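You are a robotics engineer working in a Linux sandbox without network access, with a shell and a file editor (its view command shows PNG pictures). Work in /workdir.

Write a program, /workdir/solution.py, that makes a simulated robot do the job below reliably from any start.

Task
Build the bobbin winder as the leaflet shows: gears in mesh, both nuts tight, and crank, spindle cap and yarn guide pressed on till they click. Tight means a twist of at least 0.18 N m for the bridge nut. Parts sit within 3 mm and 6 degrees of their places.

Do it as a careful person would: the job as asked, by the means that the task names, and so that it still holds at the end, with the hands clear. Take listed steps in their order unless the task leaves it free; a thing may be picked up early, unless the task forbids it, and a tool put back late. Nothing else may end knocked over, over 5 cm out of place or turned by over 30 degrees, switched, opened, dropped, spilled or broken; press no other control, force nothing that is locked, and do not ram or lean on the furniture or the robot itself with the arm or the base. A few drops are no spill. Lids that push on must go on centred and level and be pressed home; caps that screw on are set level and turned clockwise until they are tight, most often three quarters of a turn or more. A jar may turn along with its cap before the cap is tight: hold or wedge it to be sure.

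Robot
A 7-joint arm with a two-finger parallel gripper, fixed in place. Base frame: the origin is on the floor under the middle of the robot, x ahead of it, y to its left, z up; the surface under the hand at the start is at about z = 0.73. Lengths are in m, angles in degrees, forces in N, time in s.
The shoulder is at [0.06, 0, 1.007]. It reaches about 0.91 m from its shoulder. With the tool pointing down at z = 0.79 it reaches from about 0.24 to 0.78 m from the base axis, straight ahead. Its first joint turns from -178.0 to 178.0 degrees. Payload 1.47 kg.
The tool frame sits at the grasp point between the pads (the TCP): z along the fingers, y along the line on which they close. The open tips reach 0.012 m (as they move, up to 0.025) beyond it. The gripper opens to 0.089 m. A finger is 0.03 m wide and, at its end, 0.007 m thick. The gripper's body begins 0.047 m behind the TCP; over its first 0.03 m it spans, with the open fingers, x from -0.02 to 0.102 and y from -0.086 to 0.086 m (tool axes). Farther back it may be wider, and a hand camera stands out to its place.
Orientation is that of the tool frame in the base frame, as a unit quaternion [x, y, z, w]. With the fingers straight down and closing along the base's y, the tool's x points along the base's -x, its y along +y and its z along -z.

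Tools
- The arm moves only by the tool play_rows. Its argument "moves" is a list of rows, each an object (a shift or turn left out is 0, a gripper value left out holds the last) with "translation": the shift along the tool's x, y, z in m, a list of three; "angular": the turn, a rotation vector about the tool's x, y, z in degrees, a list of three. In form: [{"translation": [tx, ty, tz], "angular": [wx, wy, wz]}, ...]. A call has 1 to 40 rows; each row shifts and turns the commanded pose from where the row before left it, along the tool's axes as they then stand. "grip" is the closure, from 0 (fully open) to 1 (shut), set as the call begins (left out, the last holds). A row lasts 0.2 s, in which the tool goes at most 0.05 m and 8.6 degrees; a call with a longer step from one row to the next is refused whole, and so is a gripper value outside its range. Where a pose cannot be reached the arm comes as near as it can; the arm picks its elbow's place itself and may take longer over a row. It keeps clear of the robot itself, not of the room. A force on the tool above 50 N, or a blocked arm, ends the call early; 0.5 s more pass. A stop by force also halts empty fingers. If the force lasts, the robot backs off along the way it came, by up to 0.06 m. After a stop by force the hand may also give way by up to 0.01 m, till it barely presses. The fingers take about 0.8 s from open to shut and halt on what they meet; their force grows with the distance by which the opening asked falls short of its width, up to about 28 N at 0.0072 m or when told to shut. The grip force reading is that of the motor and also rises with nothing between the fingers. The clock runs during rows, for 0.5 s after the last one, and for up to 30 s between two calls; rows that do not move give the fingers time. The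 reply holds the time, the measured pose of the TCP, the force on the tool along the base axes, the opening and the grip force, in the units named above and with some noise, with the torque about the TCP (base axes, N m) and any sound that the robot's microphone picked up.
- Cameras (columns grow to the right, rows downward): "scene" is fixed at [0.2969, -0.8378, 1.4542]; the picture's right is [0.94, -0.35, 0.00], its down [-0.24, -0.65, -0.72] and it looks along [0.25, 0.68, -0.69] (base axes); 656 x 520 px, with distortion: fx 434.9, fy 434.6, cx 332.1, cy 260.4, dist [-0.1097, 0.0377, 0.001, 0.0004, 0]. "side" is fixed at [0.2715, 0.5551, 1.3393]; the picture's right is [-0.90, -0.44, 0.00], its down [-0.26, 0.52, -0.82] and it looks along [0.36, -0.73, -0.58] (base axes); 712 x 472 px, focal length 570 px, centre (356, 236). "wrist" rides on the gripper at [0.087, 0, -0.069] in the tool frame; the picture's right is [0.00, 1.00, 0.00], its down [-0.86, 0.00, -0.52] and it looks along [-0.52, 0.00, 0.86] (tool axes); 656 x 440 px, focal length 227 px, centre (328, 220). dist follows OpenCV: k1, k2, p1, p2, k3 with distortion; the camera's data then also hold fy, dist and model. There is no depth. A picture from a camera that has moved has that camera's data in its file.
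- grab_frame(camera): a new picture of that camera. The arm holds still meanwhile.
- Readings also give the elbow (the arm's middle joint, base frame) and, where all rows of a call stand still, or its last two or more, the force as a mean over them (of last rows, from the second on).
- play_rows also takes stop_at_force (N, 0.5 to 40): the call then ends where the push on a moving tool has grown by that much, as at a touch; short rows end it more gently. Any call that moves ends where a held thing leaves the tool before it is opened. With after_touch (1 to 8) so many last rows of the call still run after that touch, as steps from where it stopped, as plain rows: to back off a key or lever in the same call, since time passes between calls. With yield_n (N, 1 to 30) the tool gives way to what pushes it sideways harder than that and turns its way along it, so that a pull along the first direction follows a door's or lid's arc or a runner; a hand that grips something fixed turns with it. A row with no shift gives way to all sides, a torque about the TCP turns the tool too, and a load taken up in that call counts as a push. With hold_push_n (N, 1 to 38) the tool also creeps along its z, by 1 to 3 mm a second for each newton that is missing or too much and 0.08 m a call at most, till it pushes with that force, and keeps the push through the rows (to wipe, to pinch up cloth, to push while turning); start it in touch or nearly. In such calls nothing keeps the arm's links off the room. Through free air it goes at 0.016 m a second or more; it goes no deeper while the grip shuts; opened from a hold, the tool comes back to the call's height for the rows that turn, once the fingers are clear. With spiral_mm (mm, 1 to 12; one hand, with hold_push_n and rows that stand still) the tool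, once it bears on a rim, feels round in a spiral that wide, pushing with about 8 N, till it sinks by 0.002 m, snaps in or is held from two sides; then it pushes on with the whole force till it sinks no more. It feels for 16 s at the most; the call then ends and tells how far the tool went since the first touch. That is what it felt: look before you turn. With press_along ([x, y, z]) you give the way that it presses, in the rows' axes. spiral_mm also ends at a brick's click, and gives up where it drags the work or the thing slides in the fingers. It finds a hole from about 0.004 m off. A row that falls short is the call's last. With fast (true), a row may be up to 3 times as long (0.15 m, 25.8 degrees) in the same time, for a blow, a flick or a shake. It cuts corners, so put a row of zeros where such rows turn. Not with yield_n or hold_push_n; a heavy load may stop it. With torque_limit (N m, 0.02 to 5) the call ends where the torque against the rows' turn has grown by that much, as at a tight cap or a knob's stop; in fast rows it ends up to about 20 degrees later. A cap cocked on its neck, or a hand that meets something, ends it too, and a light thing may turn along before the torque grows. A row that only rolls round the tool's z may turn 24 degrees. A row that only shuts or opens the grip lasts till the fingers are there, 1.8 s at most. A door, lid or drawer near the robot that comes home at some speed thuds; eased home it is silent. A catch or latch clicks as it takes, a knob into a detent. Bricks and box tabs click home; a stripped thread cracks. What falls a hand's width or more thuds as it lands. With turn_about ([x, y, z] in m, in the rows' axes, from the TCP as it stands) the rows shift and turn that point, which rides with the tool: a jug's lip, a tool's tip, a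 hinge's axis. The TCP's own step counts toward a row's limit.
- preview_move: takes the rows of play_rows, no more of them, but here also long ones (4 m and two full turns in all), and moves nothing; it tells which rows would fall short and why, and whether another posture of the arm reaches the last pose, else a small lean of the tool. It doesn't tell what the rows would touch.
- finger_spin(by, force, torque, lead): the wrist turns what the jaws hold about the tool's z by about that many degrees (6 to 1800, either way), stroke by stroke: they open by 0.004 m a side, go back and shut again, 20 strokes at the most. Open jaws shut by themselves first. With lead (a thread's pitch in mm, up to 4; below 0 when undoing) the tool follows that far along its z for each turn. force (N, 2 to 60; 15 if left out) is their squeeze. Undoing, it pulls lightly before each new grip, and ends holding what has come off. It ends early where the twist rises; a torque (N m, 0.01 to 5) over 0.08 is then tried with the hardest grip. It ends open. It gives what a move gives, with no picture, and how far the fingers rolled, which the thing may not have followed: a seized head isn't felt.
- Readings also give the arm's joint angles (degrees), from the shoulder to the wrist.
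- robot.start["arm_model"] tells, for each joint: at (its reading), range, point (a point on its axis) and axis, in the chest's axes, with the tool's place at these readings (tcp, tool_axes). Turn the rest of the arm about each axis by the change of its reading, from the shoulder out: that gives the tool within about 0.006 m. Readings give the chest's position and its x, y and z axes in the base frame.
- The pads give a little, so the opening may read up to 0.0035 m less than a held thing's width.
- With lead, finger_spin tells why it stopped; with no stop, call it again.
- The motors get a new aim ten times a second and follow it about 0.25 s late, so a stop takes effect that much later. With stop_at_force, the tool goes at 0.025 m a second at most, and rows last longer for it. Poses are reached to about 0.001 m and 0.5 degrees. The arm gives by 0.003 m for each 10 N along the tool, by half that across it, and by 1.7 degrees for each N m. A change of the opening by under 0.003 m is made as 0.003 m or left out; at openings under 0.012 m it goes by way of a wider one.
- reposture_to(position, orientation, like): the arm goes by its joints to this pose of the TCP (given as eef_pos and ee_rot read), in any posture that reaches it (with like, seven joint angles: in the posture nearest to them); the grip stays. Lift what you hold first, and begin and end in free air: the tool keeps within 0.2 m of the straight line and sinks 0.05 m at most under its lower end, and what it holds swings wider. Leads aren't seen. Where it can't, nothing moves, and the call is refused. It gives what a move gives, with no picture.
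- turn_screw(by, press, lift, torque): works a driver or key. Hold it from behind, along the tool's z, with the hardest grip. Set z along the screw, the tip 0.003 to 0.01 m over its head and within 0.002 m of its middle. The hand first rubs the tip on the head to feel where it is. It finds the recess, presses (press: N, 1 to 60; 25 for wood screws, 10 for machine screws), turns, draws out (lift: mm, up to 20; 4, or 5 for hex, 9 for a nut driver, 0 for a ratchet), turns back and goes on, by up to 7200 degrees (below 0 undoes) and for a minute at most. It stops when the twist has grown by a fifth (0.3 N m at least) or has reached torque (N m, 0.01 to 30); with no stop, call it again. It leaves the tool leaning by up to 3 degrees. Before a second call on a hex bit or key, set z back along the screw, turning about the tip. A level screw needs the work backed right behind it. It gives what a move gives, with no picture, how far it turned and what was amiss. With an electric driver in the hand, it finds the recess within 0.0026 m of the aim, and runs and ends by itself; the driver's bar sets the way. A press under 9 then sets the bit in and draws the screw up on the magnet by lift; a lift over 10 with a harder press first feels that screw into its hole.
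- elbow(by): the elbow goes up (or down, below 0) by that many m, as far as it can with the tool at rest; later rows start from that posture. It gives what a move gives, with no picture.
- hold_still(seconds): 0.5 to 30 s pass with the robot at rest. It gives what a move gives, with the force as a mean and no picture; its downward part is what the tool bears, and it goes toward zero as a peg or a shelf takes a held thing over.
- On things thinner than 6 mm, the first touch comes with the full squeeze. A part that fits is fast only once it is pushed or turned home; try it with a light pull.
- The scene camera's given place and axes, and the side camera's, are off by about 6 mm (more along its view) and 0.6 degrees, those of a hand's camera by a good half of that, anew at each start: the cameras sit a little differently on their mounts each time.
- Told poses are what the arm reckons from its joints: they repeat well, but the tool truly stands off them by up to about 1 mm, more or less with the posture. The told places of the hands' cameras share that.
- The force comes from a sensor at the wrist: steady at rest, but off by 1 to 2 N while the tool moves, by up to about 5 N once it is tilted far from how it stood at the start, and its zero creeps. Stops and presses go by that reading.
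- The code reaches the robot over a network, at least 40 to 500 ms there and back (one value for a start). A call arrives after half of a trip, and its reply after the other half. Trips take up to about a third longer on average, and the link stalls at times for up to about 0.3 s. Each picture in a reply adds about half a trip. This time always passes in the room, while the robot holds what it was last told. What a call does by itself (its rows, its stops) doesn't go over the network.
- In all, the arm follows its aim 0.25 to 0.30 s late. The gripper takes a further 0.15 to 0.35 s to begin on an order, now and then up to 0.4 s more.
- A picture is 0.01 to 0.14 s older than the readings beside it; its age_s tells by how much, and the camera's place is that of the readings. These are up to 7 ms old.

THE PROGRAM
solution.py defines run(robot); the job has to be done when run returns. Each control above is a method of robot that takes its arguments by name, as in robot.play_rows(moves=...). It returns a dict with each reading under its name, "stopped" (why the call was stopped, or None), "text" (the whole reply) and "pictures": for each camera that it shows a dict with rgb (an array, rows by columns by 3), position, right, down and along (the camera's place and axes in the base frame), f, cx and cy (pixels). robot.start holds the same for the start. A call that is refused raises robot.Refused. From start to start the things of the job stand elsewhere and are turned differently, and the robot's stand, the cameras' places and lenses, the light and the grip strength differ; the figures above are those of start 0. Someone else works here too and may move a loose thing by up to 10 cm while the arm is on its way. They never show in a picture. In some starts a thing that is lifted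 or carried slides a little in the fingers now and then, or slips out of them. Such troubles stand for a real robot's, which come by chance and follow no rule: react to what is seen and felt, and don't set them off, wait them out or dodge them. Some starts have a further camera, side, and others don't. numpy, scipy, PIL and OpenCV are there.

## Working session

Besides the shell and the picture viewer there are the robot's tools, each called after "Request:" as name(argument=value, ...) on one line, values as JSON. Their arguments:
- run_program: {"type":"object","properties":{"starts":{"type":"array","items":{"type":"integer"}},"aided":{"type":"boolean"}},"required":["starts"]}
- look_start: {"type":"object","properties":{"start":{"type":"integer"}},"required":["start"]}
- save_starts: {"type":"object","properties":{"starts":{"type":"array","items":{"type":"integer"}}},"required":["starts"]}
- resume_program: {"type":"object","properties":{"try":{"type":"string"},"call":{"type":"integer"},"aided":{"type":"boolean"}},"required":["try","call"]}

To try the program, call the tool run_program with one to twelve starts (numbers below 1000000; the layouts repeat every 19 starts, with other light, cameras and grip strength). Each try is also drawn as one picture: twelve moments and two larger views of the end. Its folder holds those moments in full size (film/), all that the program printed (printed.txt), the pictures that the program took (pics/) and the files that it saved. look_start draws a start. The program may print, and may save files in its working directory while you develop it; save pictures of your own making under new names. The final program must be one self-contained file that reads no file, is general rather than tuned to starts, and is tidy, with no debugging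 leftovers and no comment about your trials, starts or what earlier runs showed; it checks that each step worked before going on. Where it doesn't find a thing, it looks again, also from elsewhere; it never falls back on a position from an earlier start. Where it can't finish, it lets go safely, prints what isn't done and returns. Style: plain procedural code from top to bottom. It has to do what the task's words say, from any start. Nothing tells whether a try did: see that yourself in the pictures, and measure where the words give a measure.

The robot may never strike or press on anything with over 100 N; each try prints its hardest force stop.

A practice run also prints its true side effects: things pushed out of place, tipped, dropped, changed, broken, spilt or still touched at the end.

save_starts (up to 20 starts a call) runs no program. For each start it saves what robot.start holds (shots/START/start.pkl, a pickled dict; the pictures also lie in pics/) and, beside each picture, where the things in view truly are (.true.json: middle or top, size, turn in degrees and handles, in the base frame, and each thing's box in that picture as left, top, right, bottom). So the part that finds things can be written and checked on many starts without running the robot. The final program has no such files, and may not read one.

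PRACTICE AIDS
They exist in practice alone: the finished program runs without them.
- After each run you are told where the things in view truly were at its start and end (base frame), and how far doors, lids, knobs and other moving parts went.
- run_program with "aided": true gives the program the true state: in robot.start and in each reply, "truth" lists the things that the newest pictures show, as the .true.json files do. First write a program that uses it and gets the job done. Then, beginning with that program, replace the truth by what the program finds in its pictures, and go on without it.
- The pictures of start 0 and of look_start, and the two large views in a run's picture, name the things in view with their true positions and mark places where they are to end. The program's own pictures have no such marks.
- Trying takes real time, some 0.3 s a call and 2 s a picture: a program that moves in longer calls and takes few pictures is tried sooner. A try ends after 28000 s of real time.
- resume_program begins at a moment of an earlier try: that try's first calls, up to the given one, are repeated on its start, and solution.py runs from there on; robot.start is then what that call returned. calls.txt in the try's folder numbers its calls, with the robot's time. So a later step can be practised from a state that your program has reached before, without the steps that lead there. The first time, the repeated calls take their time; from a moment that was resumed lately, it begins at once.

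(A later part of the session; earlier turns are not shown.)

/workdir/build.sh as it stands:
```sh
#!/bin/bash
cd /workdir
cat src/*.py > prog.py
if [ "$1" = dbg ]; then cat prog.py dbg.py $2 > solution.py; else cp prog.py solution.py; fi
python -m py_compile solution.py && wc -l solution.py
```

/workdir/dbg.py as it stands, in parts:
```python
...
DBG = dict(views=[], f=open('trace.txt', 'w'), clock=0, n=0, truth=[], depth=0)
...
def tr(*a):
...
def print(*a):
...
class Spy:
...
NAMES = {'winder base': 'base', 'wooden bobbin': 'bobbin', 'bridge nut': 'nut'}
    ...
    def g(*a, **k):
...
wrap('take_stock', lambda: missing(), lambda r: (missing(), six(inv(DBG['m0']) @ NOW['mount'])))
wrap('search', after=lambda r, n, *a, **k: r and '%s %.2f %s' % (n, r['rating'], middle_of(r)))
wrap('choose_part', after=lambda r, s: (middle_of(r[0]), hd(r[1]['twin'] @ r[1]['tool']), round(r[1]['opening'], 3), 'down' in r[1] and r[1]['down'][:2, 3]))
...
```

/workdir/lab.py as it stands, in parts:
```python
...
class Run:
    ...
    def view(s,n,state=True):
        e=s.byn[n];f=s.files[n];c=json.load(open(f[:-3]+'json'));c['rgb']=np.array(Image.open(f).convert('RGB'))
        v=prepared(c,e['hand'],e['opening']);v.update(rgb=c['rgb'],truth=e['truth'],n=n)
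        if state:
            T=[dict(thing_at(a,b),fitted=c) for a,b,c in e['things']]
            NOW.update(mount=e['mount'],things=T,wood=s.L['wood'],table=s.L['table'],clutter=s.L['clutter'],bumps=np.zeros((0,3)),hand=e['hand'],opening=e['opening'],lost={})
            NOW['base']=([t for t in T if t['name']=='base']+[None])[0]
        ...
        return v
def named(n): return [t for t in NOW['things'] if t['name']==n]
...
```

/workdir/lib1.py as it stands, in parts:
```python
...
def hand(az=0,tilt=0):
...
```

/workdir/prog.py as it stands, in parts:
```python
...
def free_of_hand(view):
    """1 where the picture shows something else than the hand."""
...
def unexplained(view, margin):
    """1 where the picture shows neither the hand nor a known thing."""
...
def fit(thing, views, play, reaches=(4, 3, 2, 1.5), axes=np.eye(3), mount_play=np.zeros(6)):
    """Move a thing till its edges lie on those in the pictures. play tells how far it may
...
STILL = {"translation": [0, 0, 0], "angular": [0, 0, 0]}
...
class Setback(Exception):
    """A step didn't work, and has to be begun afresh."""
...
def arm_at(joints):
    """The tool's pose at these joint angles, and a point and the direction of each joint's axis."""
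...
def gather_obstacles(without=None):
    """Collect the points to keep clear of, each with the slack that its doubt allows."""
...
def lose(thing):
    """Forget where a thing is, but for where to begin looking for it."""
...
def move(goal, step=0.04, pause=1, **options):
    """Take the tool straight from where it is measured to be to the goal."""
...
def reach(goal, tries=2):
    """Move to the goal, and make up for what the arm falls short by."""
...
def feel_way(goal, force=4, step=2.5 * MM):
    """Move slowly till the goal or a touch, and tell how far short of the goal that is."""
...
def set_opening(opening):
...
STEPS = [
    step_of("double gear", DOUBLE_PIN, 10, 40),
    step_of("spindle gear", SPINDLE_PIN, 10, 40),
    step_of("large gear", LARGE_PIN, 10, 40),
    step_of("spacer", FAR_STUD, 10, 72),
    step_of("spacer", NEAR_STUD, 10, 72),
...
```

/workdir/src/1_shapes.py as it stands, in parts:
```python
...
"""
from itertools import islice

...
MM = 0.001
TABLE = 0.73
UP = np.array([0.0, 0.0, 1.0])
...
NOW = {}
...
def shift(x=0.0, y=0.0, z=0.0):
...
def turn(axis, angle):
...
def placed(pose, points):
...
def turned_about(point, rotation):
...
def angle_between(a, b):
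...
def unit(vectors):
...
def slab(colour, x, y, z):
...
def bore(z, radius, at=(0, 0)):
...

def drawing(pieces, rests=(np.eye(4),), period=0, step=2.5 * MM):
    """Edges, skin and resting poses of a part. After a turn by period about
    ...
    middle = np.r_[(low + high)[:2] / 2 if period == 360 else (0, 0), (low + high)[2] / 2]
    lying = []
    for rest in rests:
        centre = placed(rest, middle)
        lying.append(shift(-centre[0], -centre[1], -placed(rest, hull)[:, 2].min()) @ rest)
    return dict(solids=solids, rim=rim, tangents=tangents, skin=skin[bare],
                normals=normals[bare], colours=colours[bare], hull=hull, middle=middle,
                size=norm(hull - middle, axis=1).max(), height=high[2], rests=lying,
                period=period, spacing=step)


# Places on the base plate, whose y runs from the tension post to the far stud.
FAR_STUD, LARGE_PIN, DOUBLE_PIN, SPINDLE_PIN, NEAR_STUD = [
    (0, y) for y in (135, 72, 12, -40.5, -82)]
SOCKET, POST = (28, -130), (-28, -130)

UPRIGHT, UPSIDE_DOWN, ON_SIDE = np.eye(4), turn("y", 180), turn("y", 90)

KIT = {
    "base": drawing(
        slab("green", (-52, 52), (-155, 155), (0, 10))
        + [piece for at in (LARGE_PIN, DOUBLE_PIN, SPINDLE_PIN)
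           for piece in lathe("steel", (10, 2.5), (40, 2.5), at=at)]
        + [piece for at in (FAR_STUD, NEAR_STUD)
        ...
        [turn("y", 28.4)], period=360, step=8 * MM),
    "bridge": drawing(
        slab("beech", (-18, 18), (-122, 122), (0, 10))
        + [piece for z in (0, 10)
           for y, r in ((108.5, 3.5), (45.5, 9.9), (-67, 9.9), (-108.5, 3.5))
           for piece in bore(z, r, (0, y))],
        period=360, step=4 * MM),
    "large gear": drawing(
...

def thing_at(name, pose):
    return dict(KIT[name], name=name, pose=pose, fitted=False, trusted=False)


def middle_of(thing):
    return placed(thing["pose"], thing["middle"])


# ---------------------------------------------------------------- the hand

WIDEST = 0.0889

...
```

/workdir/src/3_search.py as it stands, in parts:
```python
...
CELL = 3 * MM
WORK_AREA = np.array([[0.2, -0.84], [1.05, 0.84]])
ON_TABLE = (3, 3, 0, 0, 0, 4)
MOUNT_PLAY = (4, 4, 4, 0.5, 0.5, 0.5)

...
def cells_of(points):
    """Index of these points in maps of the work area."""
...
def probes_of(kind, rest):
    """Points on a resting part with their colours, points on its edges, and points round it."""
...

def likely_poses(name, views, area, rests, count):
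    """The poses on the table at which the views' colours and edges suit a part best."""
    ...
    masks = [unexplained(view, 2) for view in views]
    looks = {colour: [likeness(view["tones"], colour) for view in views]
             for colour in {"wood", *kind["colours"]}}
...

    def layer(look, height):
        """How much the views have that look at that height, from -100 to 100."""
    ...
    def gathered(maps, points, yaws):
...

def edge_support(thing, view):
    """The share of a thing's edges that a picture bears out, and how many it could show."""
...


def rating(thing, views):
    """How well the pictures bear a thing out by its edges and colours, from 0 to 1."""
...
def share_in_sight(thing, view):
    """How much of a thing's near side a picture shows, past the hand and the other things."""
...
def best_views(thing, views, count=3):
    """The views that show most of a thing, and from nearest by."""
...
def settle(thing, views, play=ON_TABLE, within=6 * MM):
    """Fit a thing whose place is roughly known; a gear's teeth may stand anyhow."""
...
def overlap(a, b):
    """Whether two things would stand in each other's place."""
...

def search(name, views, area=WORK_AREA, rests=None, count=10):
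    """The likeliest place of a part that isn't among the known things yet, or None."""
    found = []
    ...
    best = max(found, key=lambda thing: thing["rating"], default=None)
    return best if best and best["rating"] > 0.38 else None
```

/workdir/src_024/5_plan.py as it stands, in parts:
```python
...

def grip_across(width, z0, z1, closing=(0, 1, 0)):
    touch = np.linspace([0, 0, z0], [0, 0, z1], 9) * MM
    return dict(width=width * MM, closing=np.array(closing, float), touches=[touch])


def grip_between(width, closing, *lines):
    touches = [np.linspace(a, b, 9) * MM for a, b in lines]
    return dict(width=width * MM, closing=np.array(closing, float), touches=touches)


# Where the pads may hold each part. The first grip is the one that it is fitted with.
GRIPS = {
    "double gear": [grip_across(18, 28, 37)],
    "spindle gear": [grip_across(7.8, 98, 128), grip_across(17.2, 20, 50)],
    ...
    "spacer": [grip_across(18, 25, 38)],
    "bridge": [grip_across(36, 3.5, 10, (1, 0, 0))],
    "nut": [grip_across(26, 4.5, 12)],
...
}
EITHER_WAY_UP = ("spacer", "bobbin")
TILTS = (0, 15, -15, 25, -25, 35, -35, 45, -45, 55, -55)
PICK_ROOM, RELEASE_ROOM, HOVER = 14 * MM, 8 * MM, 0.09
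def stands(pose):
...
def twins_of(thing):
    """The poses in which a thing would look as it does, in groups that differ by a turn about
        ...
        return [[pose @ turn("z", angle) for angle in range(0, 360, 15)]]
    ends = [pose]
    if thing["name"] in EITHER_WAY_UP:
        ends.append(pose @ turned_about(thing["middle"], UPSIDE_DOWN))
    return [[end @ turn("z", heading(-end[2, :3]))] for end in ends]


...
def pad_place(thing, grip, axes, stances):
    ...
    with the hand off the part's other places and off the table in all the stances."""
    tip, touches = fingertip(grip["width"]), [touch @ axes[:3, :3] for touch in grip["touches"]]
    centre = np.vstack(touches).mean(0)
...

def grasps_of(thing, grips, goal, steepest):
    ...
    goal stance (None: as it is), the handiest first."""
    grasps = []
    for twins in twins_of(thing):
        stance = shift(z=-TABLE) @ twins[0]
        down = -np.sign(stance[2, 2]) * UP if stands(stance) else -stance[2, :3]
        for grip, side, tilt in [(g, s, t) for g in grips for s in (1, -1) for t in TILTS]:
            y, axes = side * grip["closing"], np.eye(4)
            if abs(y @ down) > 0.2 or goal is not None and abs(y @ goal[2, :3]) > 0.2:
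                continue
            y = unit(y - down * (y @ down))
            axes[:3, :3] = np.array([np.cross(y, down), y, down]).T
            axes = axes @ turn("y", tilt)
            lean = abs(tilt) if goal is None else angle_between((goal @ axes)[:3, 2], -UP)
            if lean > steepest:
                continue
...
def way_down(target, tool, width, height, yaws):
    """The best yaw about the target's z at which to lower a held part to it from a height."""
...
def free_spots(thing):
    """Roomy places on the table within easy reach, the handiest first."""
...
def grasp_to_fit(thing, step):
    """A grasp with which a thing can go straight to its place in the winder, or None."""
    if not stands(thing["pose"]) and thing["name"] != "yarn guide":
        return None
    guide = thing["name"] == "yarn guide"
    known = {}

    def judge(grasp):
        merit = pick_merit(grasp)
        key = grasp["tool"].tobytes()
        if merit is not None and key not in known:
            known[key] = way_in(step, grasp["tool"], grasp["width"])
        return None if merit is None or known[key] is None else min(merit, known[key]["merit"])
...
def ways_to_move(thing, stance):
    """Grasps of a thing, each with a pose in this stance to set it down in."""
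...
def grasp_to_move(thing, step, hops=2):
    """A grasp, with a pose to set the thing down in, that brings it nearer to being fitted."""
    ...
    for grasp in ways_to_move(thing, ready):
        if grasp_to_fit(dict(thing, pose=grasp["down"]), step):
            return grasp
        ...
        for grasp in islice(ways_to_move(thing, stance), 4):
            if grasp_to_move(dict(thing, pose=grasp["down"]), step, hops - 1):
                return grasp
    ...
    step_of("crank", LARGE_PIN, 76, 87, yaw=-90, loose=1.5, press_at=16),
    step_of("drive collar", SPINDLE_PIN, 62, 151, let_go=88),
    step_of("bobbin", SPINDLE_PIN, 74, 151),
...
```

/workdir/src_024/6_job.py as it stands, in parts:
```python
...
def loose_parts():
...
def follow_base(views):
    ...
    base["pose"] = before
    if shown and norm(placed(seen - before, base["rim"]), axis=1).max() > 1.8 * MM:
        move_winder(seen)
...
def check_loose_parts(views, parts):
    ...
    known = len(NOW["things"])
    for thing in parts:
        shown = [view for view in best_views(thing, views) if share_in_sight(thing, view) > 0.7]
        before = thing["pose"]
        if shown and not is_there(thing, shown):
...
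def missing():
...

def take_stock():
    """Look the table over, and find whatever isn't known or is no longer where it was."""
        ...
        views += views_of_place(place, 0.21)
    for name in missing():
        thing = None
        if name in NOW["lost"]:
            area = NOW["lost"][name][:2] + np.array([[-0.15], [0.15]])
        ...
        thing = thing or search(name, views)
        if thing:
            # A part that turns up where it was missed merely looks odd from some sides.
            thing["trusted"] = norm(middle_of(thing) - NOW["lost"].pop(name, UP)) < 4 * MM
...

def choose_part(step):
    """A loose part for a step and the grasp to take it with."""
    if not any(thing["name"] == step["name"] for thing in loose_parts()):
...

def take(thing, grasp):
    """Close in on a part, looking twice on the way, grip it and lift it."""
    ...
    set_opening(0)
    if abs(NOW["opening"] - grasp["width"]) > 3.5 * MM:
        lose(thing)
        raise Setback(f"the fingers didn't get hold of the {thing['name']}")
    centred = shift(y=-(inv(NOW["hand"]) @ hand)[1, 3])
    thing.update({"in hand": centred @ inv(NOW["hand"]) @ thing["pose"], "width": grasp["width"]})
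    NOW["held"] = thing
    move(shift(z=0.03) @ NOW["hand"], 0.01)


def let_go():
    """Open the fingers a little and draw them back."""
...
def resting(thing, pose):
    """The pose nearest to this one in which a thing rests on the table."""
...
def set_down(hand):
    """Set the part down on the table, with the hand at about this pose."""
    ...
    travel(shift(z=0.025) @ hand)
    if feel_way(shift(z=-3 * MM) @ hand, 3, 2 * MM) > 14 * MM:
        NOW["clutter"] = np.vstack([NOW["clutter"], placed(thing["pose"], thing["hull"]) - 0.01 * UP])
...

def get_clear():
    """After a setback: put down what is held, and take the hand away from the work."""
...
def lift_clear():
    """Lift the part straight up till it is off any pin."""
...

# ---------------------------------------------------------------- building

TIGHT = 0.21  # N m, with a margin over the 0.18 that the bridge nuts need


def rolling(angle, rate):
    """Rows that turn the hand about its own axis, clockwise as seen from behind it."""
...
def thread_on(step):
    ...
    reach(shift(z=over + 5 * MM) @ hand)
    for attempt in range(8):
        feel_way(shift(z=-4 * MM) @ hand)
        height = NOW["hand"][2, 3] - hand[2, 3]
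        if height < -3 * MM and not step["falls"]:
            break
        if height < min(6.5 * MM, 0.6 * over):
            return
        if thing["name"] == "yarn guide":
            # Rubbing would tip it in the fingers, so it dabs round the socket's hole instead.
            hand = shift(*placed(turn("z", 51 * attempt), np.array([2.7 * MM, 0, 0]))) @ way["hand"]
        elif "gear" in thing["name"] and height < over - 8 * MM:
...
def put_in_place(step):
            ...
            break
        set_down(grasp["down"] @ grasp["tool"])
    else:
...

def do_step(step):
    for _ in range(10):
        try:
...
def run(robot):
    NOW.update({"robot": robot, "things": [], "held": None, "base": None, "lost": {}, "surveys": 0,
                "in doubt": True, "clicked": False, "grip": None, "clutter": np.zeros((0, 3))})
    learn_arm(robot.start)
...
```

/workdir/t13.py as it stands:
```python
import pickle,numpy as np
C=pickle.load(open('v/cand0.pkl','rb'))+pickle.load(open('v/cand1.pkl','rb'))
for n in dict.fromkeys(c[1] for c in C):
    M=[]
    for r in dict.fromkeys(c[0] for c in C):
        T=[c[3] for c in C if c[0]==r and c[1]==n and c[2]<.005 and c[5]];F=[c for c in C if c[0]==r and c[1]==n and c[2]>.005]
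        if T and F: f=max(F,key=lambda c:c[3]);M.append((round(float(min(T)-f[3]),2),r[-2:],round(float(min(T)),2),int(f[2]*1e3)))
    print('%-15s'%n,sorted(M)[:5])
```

View /workdir/v/a.png

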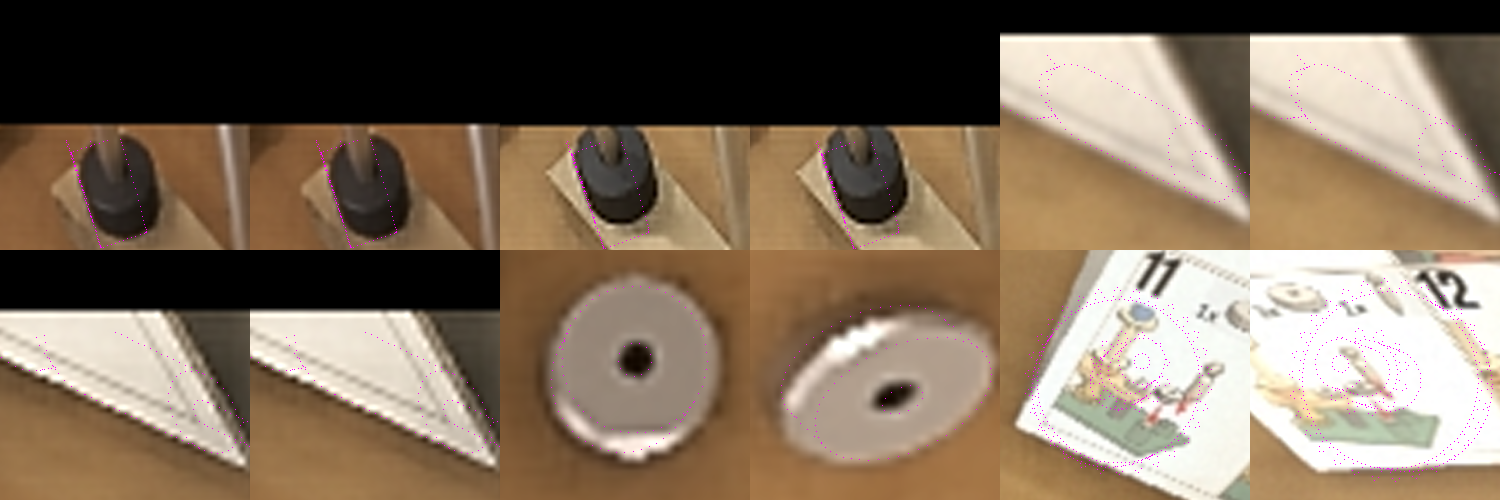

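```bash
cd /workdir && python - <<'EOF'
def edit(p,*pairs):
    s=open(p).read()
    for a,b in zip(pairs[::2],pairs[1::2]):
        if isinstance(a,tuple):
            i=s.index(a[0]);j=s.index(a[1],i);s=s[:i]+b+s[j:]
        else:
            assert s.count(a)==1,(p,a,s.count(a));s=s.replace(a,b)
    open(p,'w').write(s)
open('ed.py','w').write('''def edit(p,*pairs):
    s=open(p).read()
    for a,b in zip(pairs[::2],pairs[1::2]):
        if isinstance(a,tuple):
            i=s.index(a[0]);j=s.index(a[1],i) if a[1] else len(s);s=s[:i]+b+s[j:]
        else:
            assert s.count(a)==1,(p,a,s.count(a));s=s.replace(a,b)
    open(p,'w').write(s)
''')
edit('src/1_shapes.py',
('    lying = []\n','    return dict(solids'),'',
'''    return dict(solids=solids, rim=rim, tangents=tangents, skin=skin[bare],
                normals=normals[bare], colours=colours[bare], hull=hull, middle=middle,
                size=norm(hull - middle, axis=1).max(), height=high[2], rests=lying,
                period=period, spacing=step)
''','''    kind = dict(solids=solids, rim=rim, tangents=tangents, skin=skin[bare], normals=normals[bare],
                colours=colours[bare], hull=hull, middle=middle, period=period, spacing=step,
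                size=norm(hull - middle, axis=1).max())
    return dict(kind, rests=[laid_down(kind, rest) for rest in rests])
''',
'def drawing(pieces','''def laid_down(kind, stance):
    """The pose in which a part, turned to a stance, has its middle over the origin and its
    lowest point level with that."""
    centre = placed(stance, kind["middle"])
    return shift(-centre[0], -centre[1], -placed(stance, kind["hull"])[:, 2].min()) @ stance


def drawing(pieces''',
'''    "bridge": drawing(
        slab("beech", (-18, 18), (-122, 122), (0, 10))
        + [piece for z in (0, 10)
           for y, r in ((108.5, 3.5), (45.5, 9.9), (-67, 9.9), (-108.5, 3.5))
           for piece in bore(z, r, (0, y))],
''','''    # The bridge's holes count threefold, since they alone tell its ends apart.
    "bridge": drawing(
        slab("beech", (-18, 18), (-122, 122), (0, 10))
        + [piece for z in (0, 10)
           for y, r in ((108.5, 3.5), (45.5, 9.9), (-67, 9.9), (-108.5, 3.5))
           for piece in 3 * bore(z, r, (0, y))],
''',
'fitted=False, trusted=False)','fitted=False, trusted=False, askew=False)',
'''    return placed(thing["pose"], thing["middle"])
''','''    return placed(thing["pose"], thing["middle"])


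def bottom_of(thing):
    return placed(thing["pose"], thing["hull"])[:, 2].min()
''')

edit('src/3_search.py',
'ON_TABLE = (3, 3, 0, 0, 0, 4)\n','ON_TABLE, ANYHOW = (3, 3, 0, 0, 0, 4), (4, 4, 4, 10, 10, 10)\n',
('def likely_poses(','    looks = {colour'),'''def odd_stances(kind):
    """The ways in which a part that fell may lie on or against other things."""
    if kind["period"] < 360:
        leaning = [turn("y", angle) for angle in np.arange(22.5, 181, 22.5)]
    else:
        leaning = [turn(axis, angle) @ rest for rest in kind["rests"] + [UPSIDE_DOWN, ON_SIDE]
                   for axis in "xy" for angle in (-30, -15, 15, 30)]
    return kind["rests"] + [laid_down(kind, stance) for stance in leaning]


def likely_poses(name, views, area, rests, heights):
    """Poses, on the table or so high over it, at which the views' colours and edges suit a
    part; the best come first."""
    kind, layers, found, askew = KIT[name], {}, [], len(heights) > 1
    border = int(kind["size"] / CELL) + 6
    wider = area + np.array([[-1], [1]]) * border * CELL
    masks = [free_of_hand(view) if askew else unexplained(view, 2) for view in views]
''',
('    for rest in rests:\n        skin, colours','def edge_support'),'''    for rest in rests:
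        skin, colours, rim, ring = probes_of(kind, rest)
        round_one = kind["period"] < 360 and abs(rest[2, 2]) > 0.99
        for height, yaws in product(heights, [[0]] if round_one else sectors):
            around = (0.4 * layer("wood", 0) * (not askew)
                      - 0.6 * np.max([layer(c, height) for c in set(colours)], 0)).astype(np.int8)
            inside = gathered([layer(c, z + height) for c, z in zip(colours, skin[:, 2])],
                              skin, yaws)
            outline = (gathered([layer("edge", z + height) for z in rim[:, 2]], rim, yaws) / 2
                       + gathered([around] * len(ring), ring, yaws))
            scores = inside + np.minimum(outline, 2 * inside + 0.3)
            best = scores.max(0)
            for i, j in np.argwhere((best == ndimage.maximum_filter(best, 9)) & (best > 0.1)):
                found.append((best[i, j], np.r_[area[0] + CELL * np.array([i, j]), TABLE + height],
                              yaws[np.argmax(scores[:, i, j])], rest))
    for _, place, yaw, rest in sorted(found, key=lambda entry: -entry[0]):
        if NOW["table"][cells_of(place)] > 0.015:
            yield shift(*place) @ turn("z", yaw) @ rest


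''',
('def search(','# ---------------------------------------------------------- the arm' if 0 else '    return best if best and best["rating"] > 0.38'),'''def credit(thing, views):
    """A candidate's rating, less something if few views show it, if it lies far from the base
    plate, or if the fingers have felt for it there in vain."""
    shown = min(1, sum(share_in_sight(thing, view) for view in views) / 1.8)
    off = norm(middle_of(thing) - middle_of(NOW["base"] or thing))
    in_vain = sum(name == thing["name"] and norm(middle_of(thing) - place) < thing["size"]
                  for name, place in NOW["in vain"])
    return rating(thing, views) * shown ** 0.4 * min(1, 1.5 - 0.8 * off) * 0.75 ** in_vain


def search(name, views, area=WORK_AREA, rests=None, askew=False):
    """The likeliest place of a part that isn't among the known things yet, or None. An askew
    part needn't rest on the bare table."""
    found, play = [], ANYHOW if askew else ON_TABLE
    poses = likely_poses(name, views, area,
                         odd_stances(KIT[name]) if askew else rests or KIT[name]["rests"],
                         np.arange(0, 0.075, 0.012) if askew else [0])
    things = (dict(thing_at(name, pose), askew=askew) for pose in poses)
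    for thing in islice(filter(has_room, things), 50 if askew else 10):
        shown = best_views(thing, views, 4 if askew else 3)
        fit(thing, shown, play, (6, 5, 4, 3) if askew else (4, 3))
        if rating(thing, shown) > 0.2 and has_room(thing):
            settle(thing, shown, play)
            found.append(dict(thing, rating=credit(thing, shown)))
    best = max(found, key=lambda thing: thing["rating"], default=None)
''',
'def credit(','''def has_room(thing):
    return not any(overlap(thing, known) for known in NOW["things"])


def credit(''')
edit('src/1_shapes.py','from itertools import islice','from itertools import islice, product')

edit('src/5_plan.py',
'''    "bridge": [grip_across(36, 3.5, 10, (1, 0, 0))],''','''    "bridge": [grip_between(36, (1, 0, 0), [(0, y, 3.5), (0, y, 10)]) for y in (0, 40, -40)],''',
'''def grip_across(width, z0, z1, closing=(0, 1, 0)):
    touch = np.linspace([0, 0, z0], [0, 0, z1], 9) * MM
    return dict(width=width * MM, closing=np.array(closing, float), touches=[touch])


''','',
'''closing=np.array(closing, float), touches=touches)
''','''closing=np.array(closing, float), touches=touches)


def grip_across(width, z0, z1):
    return grip_between(width, (0, 1, 0), [(0, 0, z0), (0, 0, z1)])
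''',
('    grasps = []\n    for twins','            axes[:3, :3]'),'''    grasps = []
    floors = bottom_of(thing) + np.array([2, 9, 16]) * MM if thing["askew"] else [TABLE]
    for twins, floor in product(twins_of(thing), floors):
        stance = shift(z=-floor) @ twins[0]
        for grip, side, tilt in product(grips, (1, -1), TILTS):
            down = -np.sign(stance[2, 2]) * UP if stands(stance) else -stance[2, :3]
            y, axes = side * grip["closing"], np.eye(4)
            if abs(y @ down) > 0.6 or goal is not None and abs(y @ goal[2, :3]) > 0.2:
                continue
            if thing["askew"]:
                down = unit(down - y * (y @ down))
            y = unit(y - down * (y @ down))
''',
'''    if not stands(thing["pose"]) and thing["name"] != "yarn guide":
        return None
    guide = thing["name"] == "yarn guide"
    known = {}
''','''    guide, known = thing["name"] == "yarn guide", {}
    if thing["askew"] or not (stands(thing["pose"]) or guide):
        return None
''',
'if grasp_to_fit(dict(thing, pose=grasp["down"]), step):','if grasp_to_fit(dict(thing, pose=grasp["down"], askew=False), step):',
'if grasp_to_move(dict(thing, pose=grasp["down"]), step, hops - 1):','if grasp_to_move(dict(thing, pose=grasp["down"], askew=False), step, hops - 1):',
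'62, 151, let_go=88)','62, 151, let_go=92)')

edit('src/6_job.py',
'axis=1).max() > 1.8 * MM:','axis=1).max() > (1 + 2 / len(views)) * MM:',
('    for name in missing():\n        thing = None','        if thing:\n            # A part'),'''    for name in missing():
        thing = find_part(name, views)
''',
'def take_stock():','''def find_part(name, views):
    """Search for a part: round where it was lost, all over the table, and on other things."""
    if name not in NOW["lost"]:
        usual = KIT[name]["rests"][:2 if name == "crank" else 1]
        return search(name, views, rests=usual) or search(name, views)
    area = NOW["lost"][name][:2] + np.array([[-0.15], [0.15]])
    found = [search(name, views, area)]
    if not found[0] or found[0]["rating"] < 0.6:
        found += [search(name, views), search(name, views, area, askew=True)]
    return max(filter(None, found), key=lambda thing: thing["rating"] - 0.05 * thing["askew"],
               default=None)


def take_stock():''',
'''    for thing in parts:
        lose(thing)
    raise Setback(f"the {step['name']} " +''','''    for other in [other for other in loose_parts() for thing in parts if other not in parts
                  and norm(middle_of(other) - middle_of(thing)) < 0.03 + other["size"] + thing["size"]]:
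        gather_obstacles(other)
        for grasp in ways_to_move(other, other["rests"][0]):
            return other, grasp
    for thing in parts:
        lose(thing)
    raise Setback(f"the {step['name']} " +''',
'''    if abs(NOW["opening"] - grasp["width"]) > 3.5 * MM:
        lose(thing)
''','''    if abs(NOW["opening"] - grasp["width"]) > 3.5 * MM:
        NOW["in vain"].append((thing["name"], middle_of(thing)))
        lose(thing)
''',
'''    thing.update({"in hand": centred @ inv(NOW["hand"]) @ thing["pose"], "width": grasp["width"]})
    NOW["held"] = thing
    move(shift(z=0.03) @ NOW["hand"], 0.01)
''','''    thing.update({"in hand": centred @ inv(NOW["hand"]) @ thing["pose"], "width": grasp["width"],
                  "on table": grasp.get("down", grasp["twin"]) @ grasp["tool"], "askew": False})
    NOW["held"] = thing
    lift_clear(0.03)
''',
('def get_clear():','# ---------------------------------------------------------------- building'),'''def put_aside():
    """Set the held part down on a free spot, or else where it was taken."""
    thing = NOW["held"]
    lift_clear(0)
    stance = resting(thing, thing["on table"] @ thing["in hand"])
    downs = [way_down(shift(*(spot - placed(stance, thing["middle"])) * [1, 1, 0]) @ stance,
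                      inv(thing["in hand"]), thing["width"], 0.03, range(0, 360, 15))
             for spot in free_spots(thing)]
    set_down(next((down["hand"] for down in downs if down), thing["on table"]))


def get_clear():
    """After a setback: put down what is held, and take the hand away from the work."""
    for tries_left in range(4, 0, -1):
        try:
            play([STILL] * 4)
            if NOW["held"] and tries_left > 1:
                put_aside()
            elif NOW["held"]:
                feel_way(shift(z=TABLE - bottom_of(NOW["held"])) @ NOW["hand"], 3)
                lose(let_go())
            else:
                if NOW["grip"] == 1:
                    set_opening(NOW["opening"] + RELEASE_ROOM)
                reach(NOW["hand"] @ shift(z=-0.05))
            return
        except Setback as setback:
            print(f"While getting clear: {setback}.")


''',
'def take(thing, grasp):','''def lift_clear(least):
    """Lift the held part straight up, at least so far, and till it is off any pin."""
    thing = NOW["held"]
    gather_obstacles()
    outline = cKDTree(placed(thing["pose"], thing["hull"])[:, :2])
    near = outline.query(NOW["obstacles"][:, :2], distance_upper_bound=0.01)[0] < 0.01
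    rise = max(least, np.max(NOW["obstacles"][near, 2], initial=TABLE) + 0.015 - bottom_of(thing))
    if rise > 0 and feel_way(shift(z=rise) @ NOW["hand"], 15, 5 * MM) > 0.015 and NOW["stopped"]:
        raise Setback(f"the {thing['name']} doesn't come free")


def take(thing, grasp):''',
'TIGHT = 0.21  # N m, with a margin over the 0.18 that the bridge nuts need\n','''TIGHT = 0.21  # N m, with a margin over the 0.18 that the bridge nuts need
DABS = [placed(turn("z", 360 * k / count), np.array([radius * MM, 0, 0]))
        for radius, count in ((0, 1), (1.7, 6), (3.2, 9)) for k in range(count)]
''',
'''    for attempt in range(8):
        feel_way(shift(z=-4 * MM) @ hand)
        height = NOW["hand"][2, 3] - hand[2, 3]
        if height < -3 * MM and not step["falls"]:
            break
''','''    guide = thing["name"] == "yarn guide"
    for attempt in range(len(DABS) if guide else 8):
        # A part may have slid in the fingers, so it may touch a little early or late.
        feel_way(shift(z=-8 * MM) @ hand)
        height = NOW["hand"][2, 3] - hand[2, 3]
        if height < -7 * MM and not (NOW["stopped"] or step["falls"]):
            break
''',
'''        if thing["name"] == "yarn guide":
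            # Rubbing''','''        if guide:
            # Rubbing''',
'''shift(*placed(turn("z", 51 * attempt), np.array([2.7 * MM, 0, 0]))) @ way["hand"]''','''shift(*DABS[attempt]) @ way["hand"]''',
'''"in doubt": True, "clicked": False, "grip": None, "clutter": np.zeros((0, 3))})''','''"in vain": [], "in doubt": True, "clicked": False, "grip": None,
                "clutter": np.zeros((0, 3))})''',
'if feel_way(shift(z=-3 * MM) @ hand, 3, 2 * MM) > 14 * MM:','if feel_way(shift(z=-7 * MM) @ hand, 3, 2 * MM) > 18 * MM:',
'        set_down(grasp["down"] @ grasp["tool"])','        set_down(thing["on table"])')
EOF
grep -n '"height"\|\["height' src/*.py; sed -i "s/lost={})/lost={});NOW['in vain']=[]/" lab.py; grep -n "other not in parts" src/6_job.py
```

```text
159:    for other in [other for other in loose_parts() for thing in parts if other not in parts
```

```bash
cd /workdir && python - <<'EOF'
from ed import edit
edit('src/6_job.py',
('    for other in [other for other in loose_parts() for thing in parts','    for thing in parts:\n        lose(thing)'),'''    for thing, other in product(parts, loose_parts()):
        if other["name"] != thing["name"] and gap_between(thing, other) < 0.04:
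            gather_obstacles(other)
            for grasp in ways_to_move(other, other["rests"][0]):
                return other, grasp
''',
'''    """A loose part for a step and the grasp to take it with."""''','''    """A loose part for a step, or one that is in its way, and the grasp to take it with."""''',
'def choose_part(step):','''def gap_between(a, b):
    return cKDTree(placed(a["pose"], a["hull"])).query(placed(b["pose"], b["hull"]))[0].min()


def choose_part(step):''',
'def do_step(step):\n    for _ in range(10):','def do_step(step):\n    for _ in range(ATTEMPTS):',
'TIGHT = 0.21','ATTEMPTS = 10\nTIGHT = 0.21')
edit('dbg.py',"r and '%s %.2f %s' % (n, r['rating'], middle_of(r)))","r and '%s %.2f %s up %.0f askew %s' % (n, r['rating'], middle_of(r), angle_between(r['pose'][:3, 2], UP), r['askew']))")
EOF
cat > exp_drop.py <<'EOF'

import random
DROP = dict(armed=False, done=set())
ATTEMPTS = 4
_thread_on = thread_on
def thread_on(step):
    rnd = DROP.setdefault('rnd', random.Random(int(NOW['wood'].sum() * 1e5)))
    DROP['armed'] = id(step) not in DROP['done'] and rnd.random() < 0.5
    DROP['done'].add(id(step))
    try: _thread_on(step)
    finally: DROP['armed'] = False
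_swing = swing_to
def swing_to(pose, joints, halvings=2):
    if DROP['armed'] and NOW['held']:
        DROP['armed'] = False
        share = max(0.05, 1 - DROP['rnd'].uniform(0.015, 0.14) / norm((pose - NOW['hand'])[:3, 3]))
        j = NOW['joints'] + share * (joints - NOW['joints'])
        _swing(arm_at(j)[0], j)
        t = NOW['held']; NOW['held'] = None
        tr('DROP', t['name'], (placed(inv(NOW['base']['pose']), middle_of(t)) * 1e3).round())
        set_opening(t['width'] + 0.012); set_opening(0); NOW['held'] = t; play([STILL])
    _swing(pose, joints, halvings)
def tighten(nut): pass
_find = find_part
def find_part(name, views):
    lost = name in NOW['lost']
    r = _find(name, views)
    if lost:
        T = {tuple(t['centre']): t for v in DBG['views'][-4:] for t in v['truth'] if NAMES.get(t['name'], t['name']) == name}
        tr('FOUND', name, r and ('%.2f' % r['rating'], r['askew'], (placed(inv(NOW['base']['pose']), middle_of(r)) * 1e3).round(), round(angle_between(r['pose'][:3, 2], UP))), 'TRUE', [((placed(inv(NOW['base']['pose']), np.array(c)) * 1e3).round(), t['tilt']) for c, t in T.items()])
    return r
EOF
export OMP_NUM_THREADS=1 OPENBLAS_NUM_THREADS=1; ./build.sh dbg exp_drop.py; cat > t14.py <<'EOF'
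from lab import *
R=Run('024_start35');ns=sorted(R.byn);V=[R.view(x) for x in ns[:13]];R.view(ns[13])
for name in ('nut','crank','bridge','yarn guide'):
    t=named(name)[0];lose(t);t0=time.time();area=middle_of(t)[:2]+np.array([[-.15],[.15]])
    r=search(name,V,area,askew=True);print(name,r and (r['rating'],middle_of(r)-middle_of(t),angle_between(r['pose'][:3,2],t['pose'][:3,2])),time.time()-t0)
    NOW['things'].append(r);t0=time.time();gather_obstacles(r);g=grasp_to_move(r,[s for s in STEPS if s['name']==name][0]);print(g and g['cost'],time.time()-t0)
EOF
python t14.py
```

```text
1907 solution.py
nut (np.float64(0.7333604840308291), array([0.0004, 0.0002, 0.0007]), np.float64(3.63248570983883)) 4.760375022888184
0.00047423472176079997 0.22337746620178223
crank (np.float64(0.5719399042714933), array([-0.0005, -0.0005, -0.0017]), np.float64(3.247332002372706)) 15.382893323898315
0.008586718823575588 0.1886599063873291
bridge (np.float64(0.850295760919818), array([-0.0002,  0.    ,  0.0008]), np.float64(177.57618643499575)) 28.72741150856018
None 0.09648013114929199
yarn guide (np.float64(0.6897588644365472), array([-0.0002,  0.0002,  0.0007]), np.float64(0.8257980437708102)) 11.547304153442383
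0.00039625071759317955 3.0951154232025146
```

```bash
cd /workdir && python - <<'EOF'
from ed import edit
edit('src/5_plan.py','EITHER_WAY_UP = ("spacer", "bobbin")\n','',
'''    ends = [pose]
    if thing["name"] in EITHER_WAY_UP:
        ends.append(pose @ turned_about(thing["middle"], UPSIDE_DOWN))
''','''    ends = [pose] + [flipped(thing)] * (thing["name"] in EITHER_WAY_UP)
''')
edit('src/1_shapes.py','''

def thing_at(''','''EITHER_WAY_UP = ("bridge", "spacer", "bobbin", "tension disc")


def thing_at(''',
'def bottom_of(','''def flipped(thing):
    return thing["pose"] @ turned_about(thing["middle"], UPSIDE_DOWN)


def bottom_of(''')
edit('src/3_search.py','''            settle(thing, shown, play)
''','''            settle(thing, shown, play)
            if name in EITHER_WAY_UP and thing["pose"][2, 2] < 0:
                thing["pose"] = flipped(thing)
''')
EOF
export OMP_NUM_THREADS=1 OPENBLAS_NUM_THREADS=1; ./build.sh dbg exp_drop.py; python t14.py | tail -4 | head -2
```

```text
1911 solution.py
bridge (np.float64(0.8500545998798836), array([-0.0002,  0.    ,  0.0008]), np.float64(2.4078233281991173)) 28.9558527469635
0.0013816629445954954 2.6107561588287354
```

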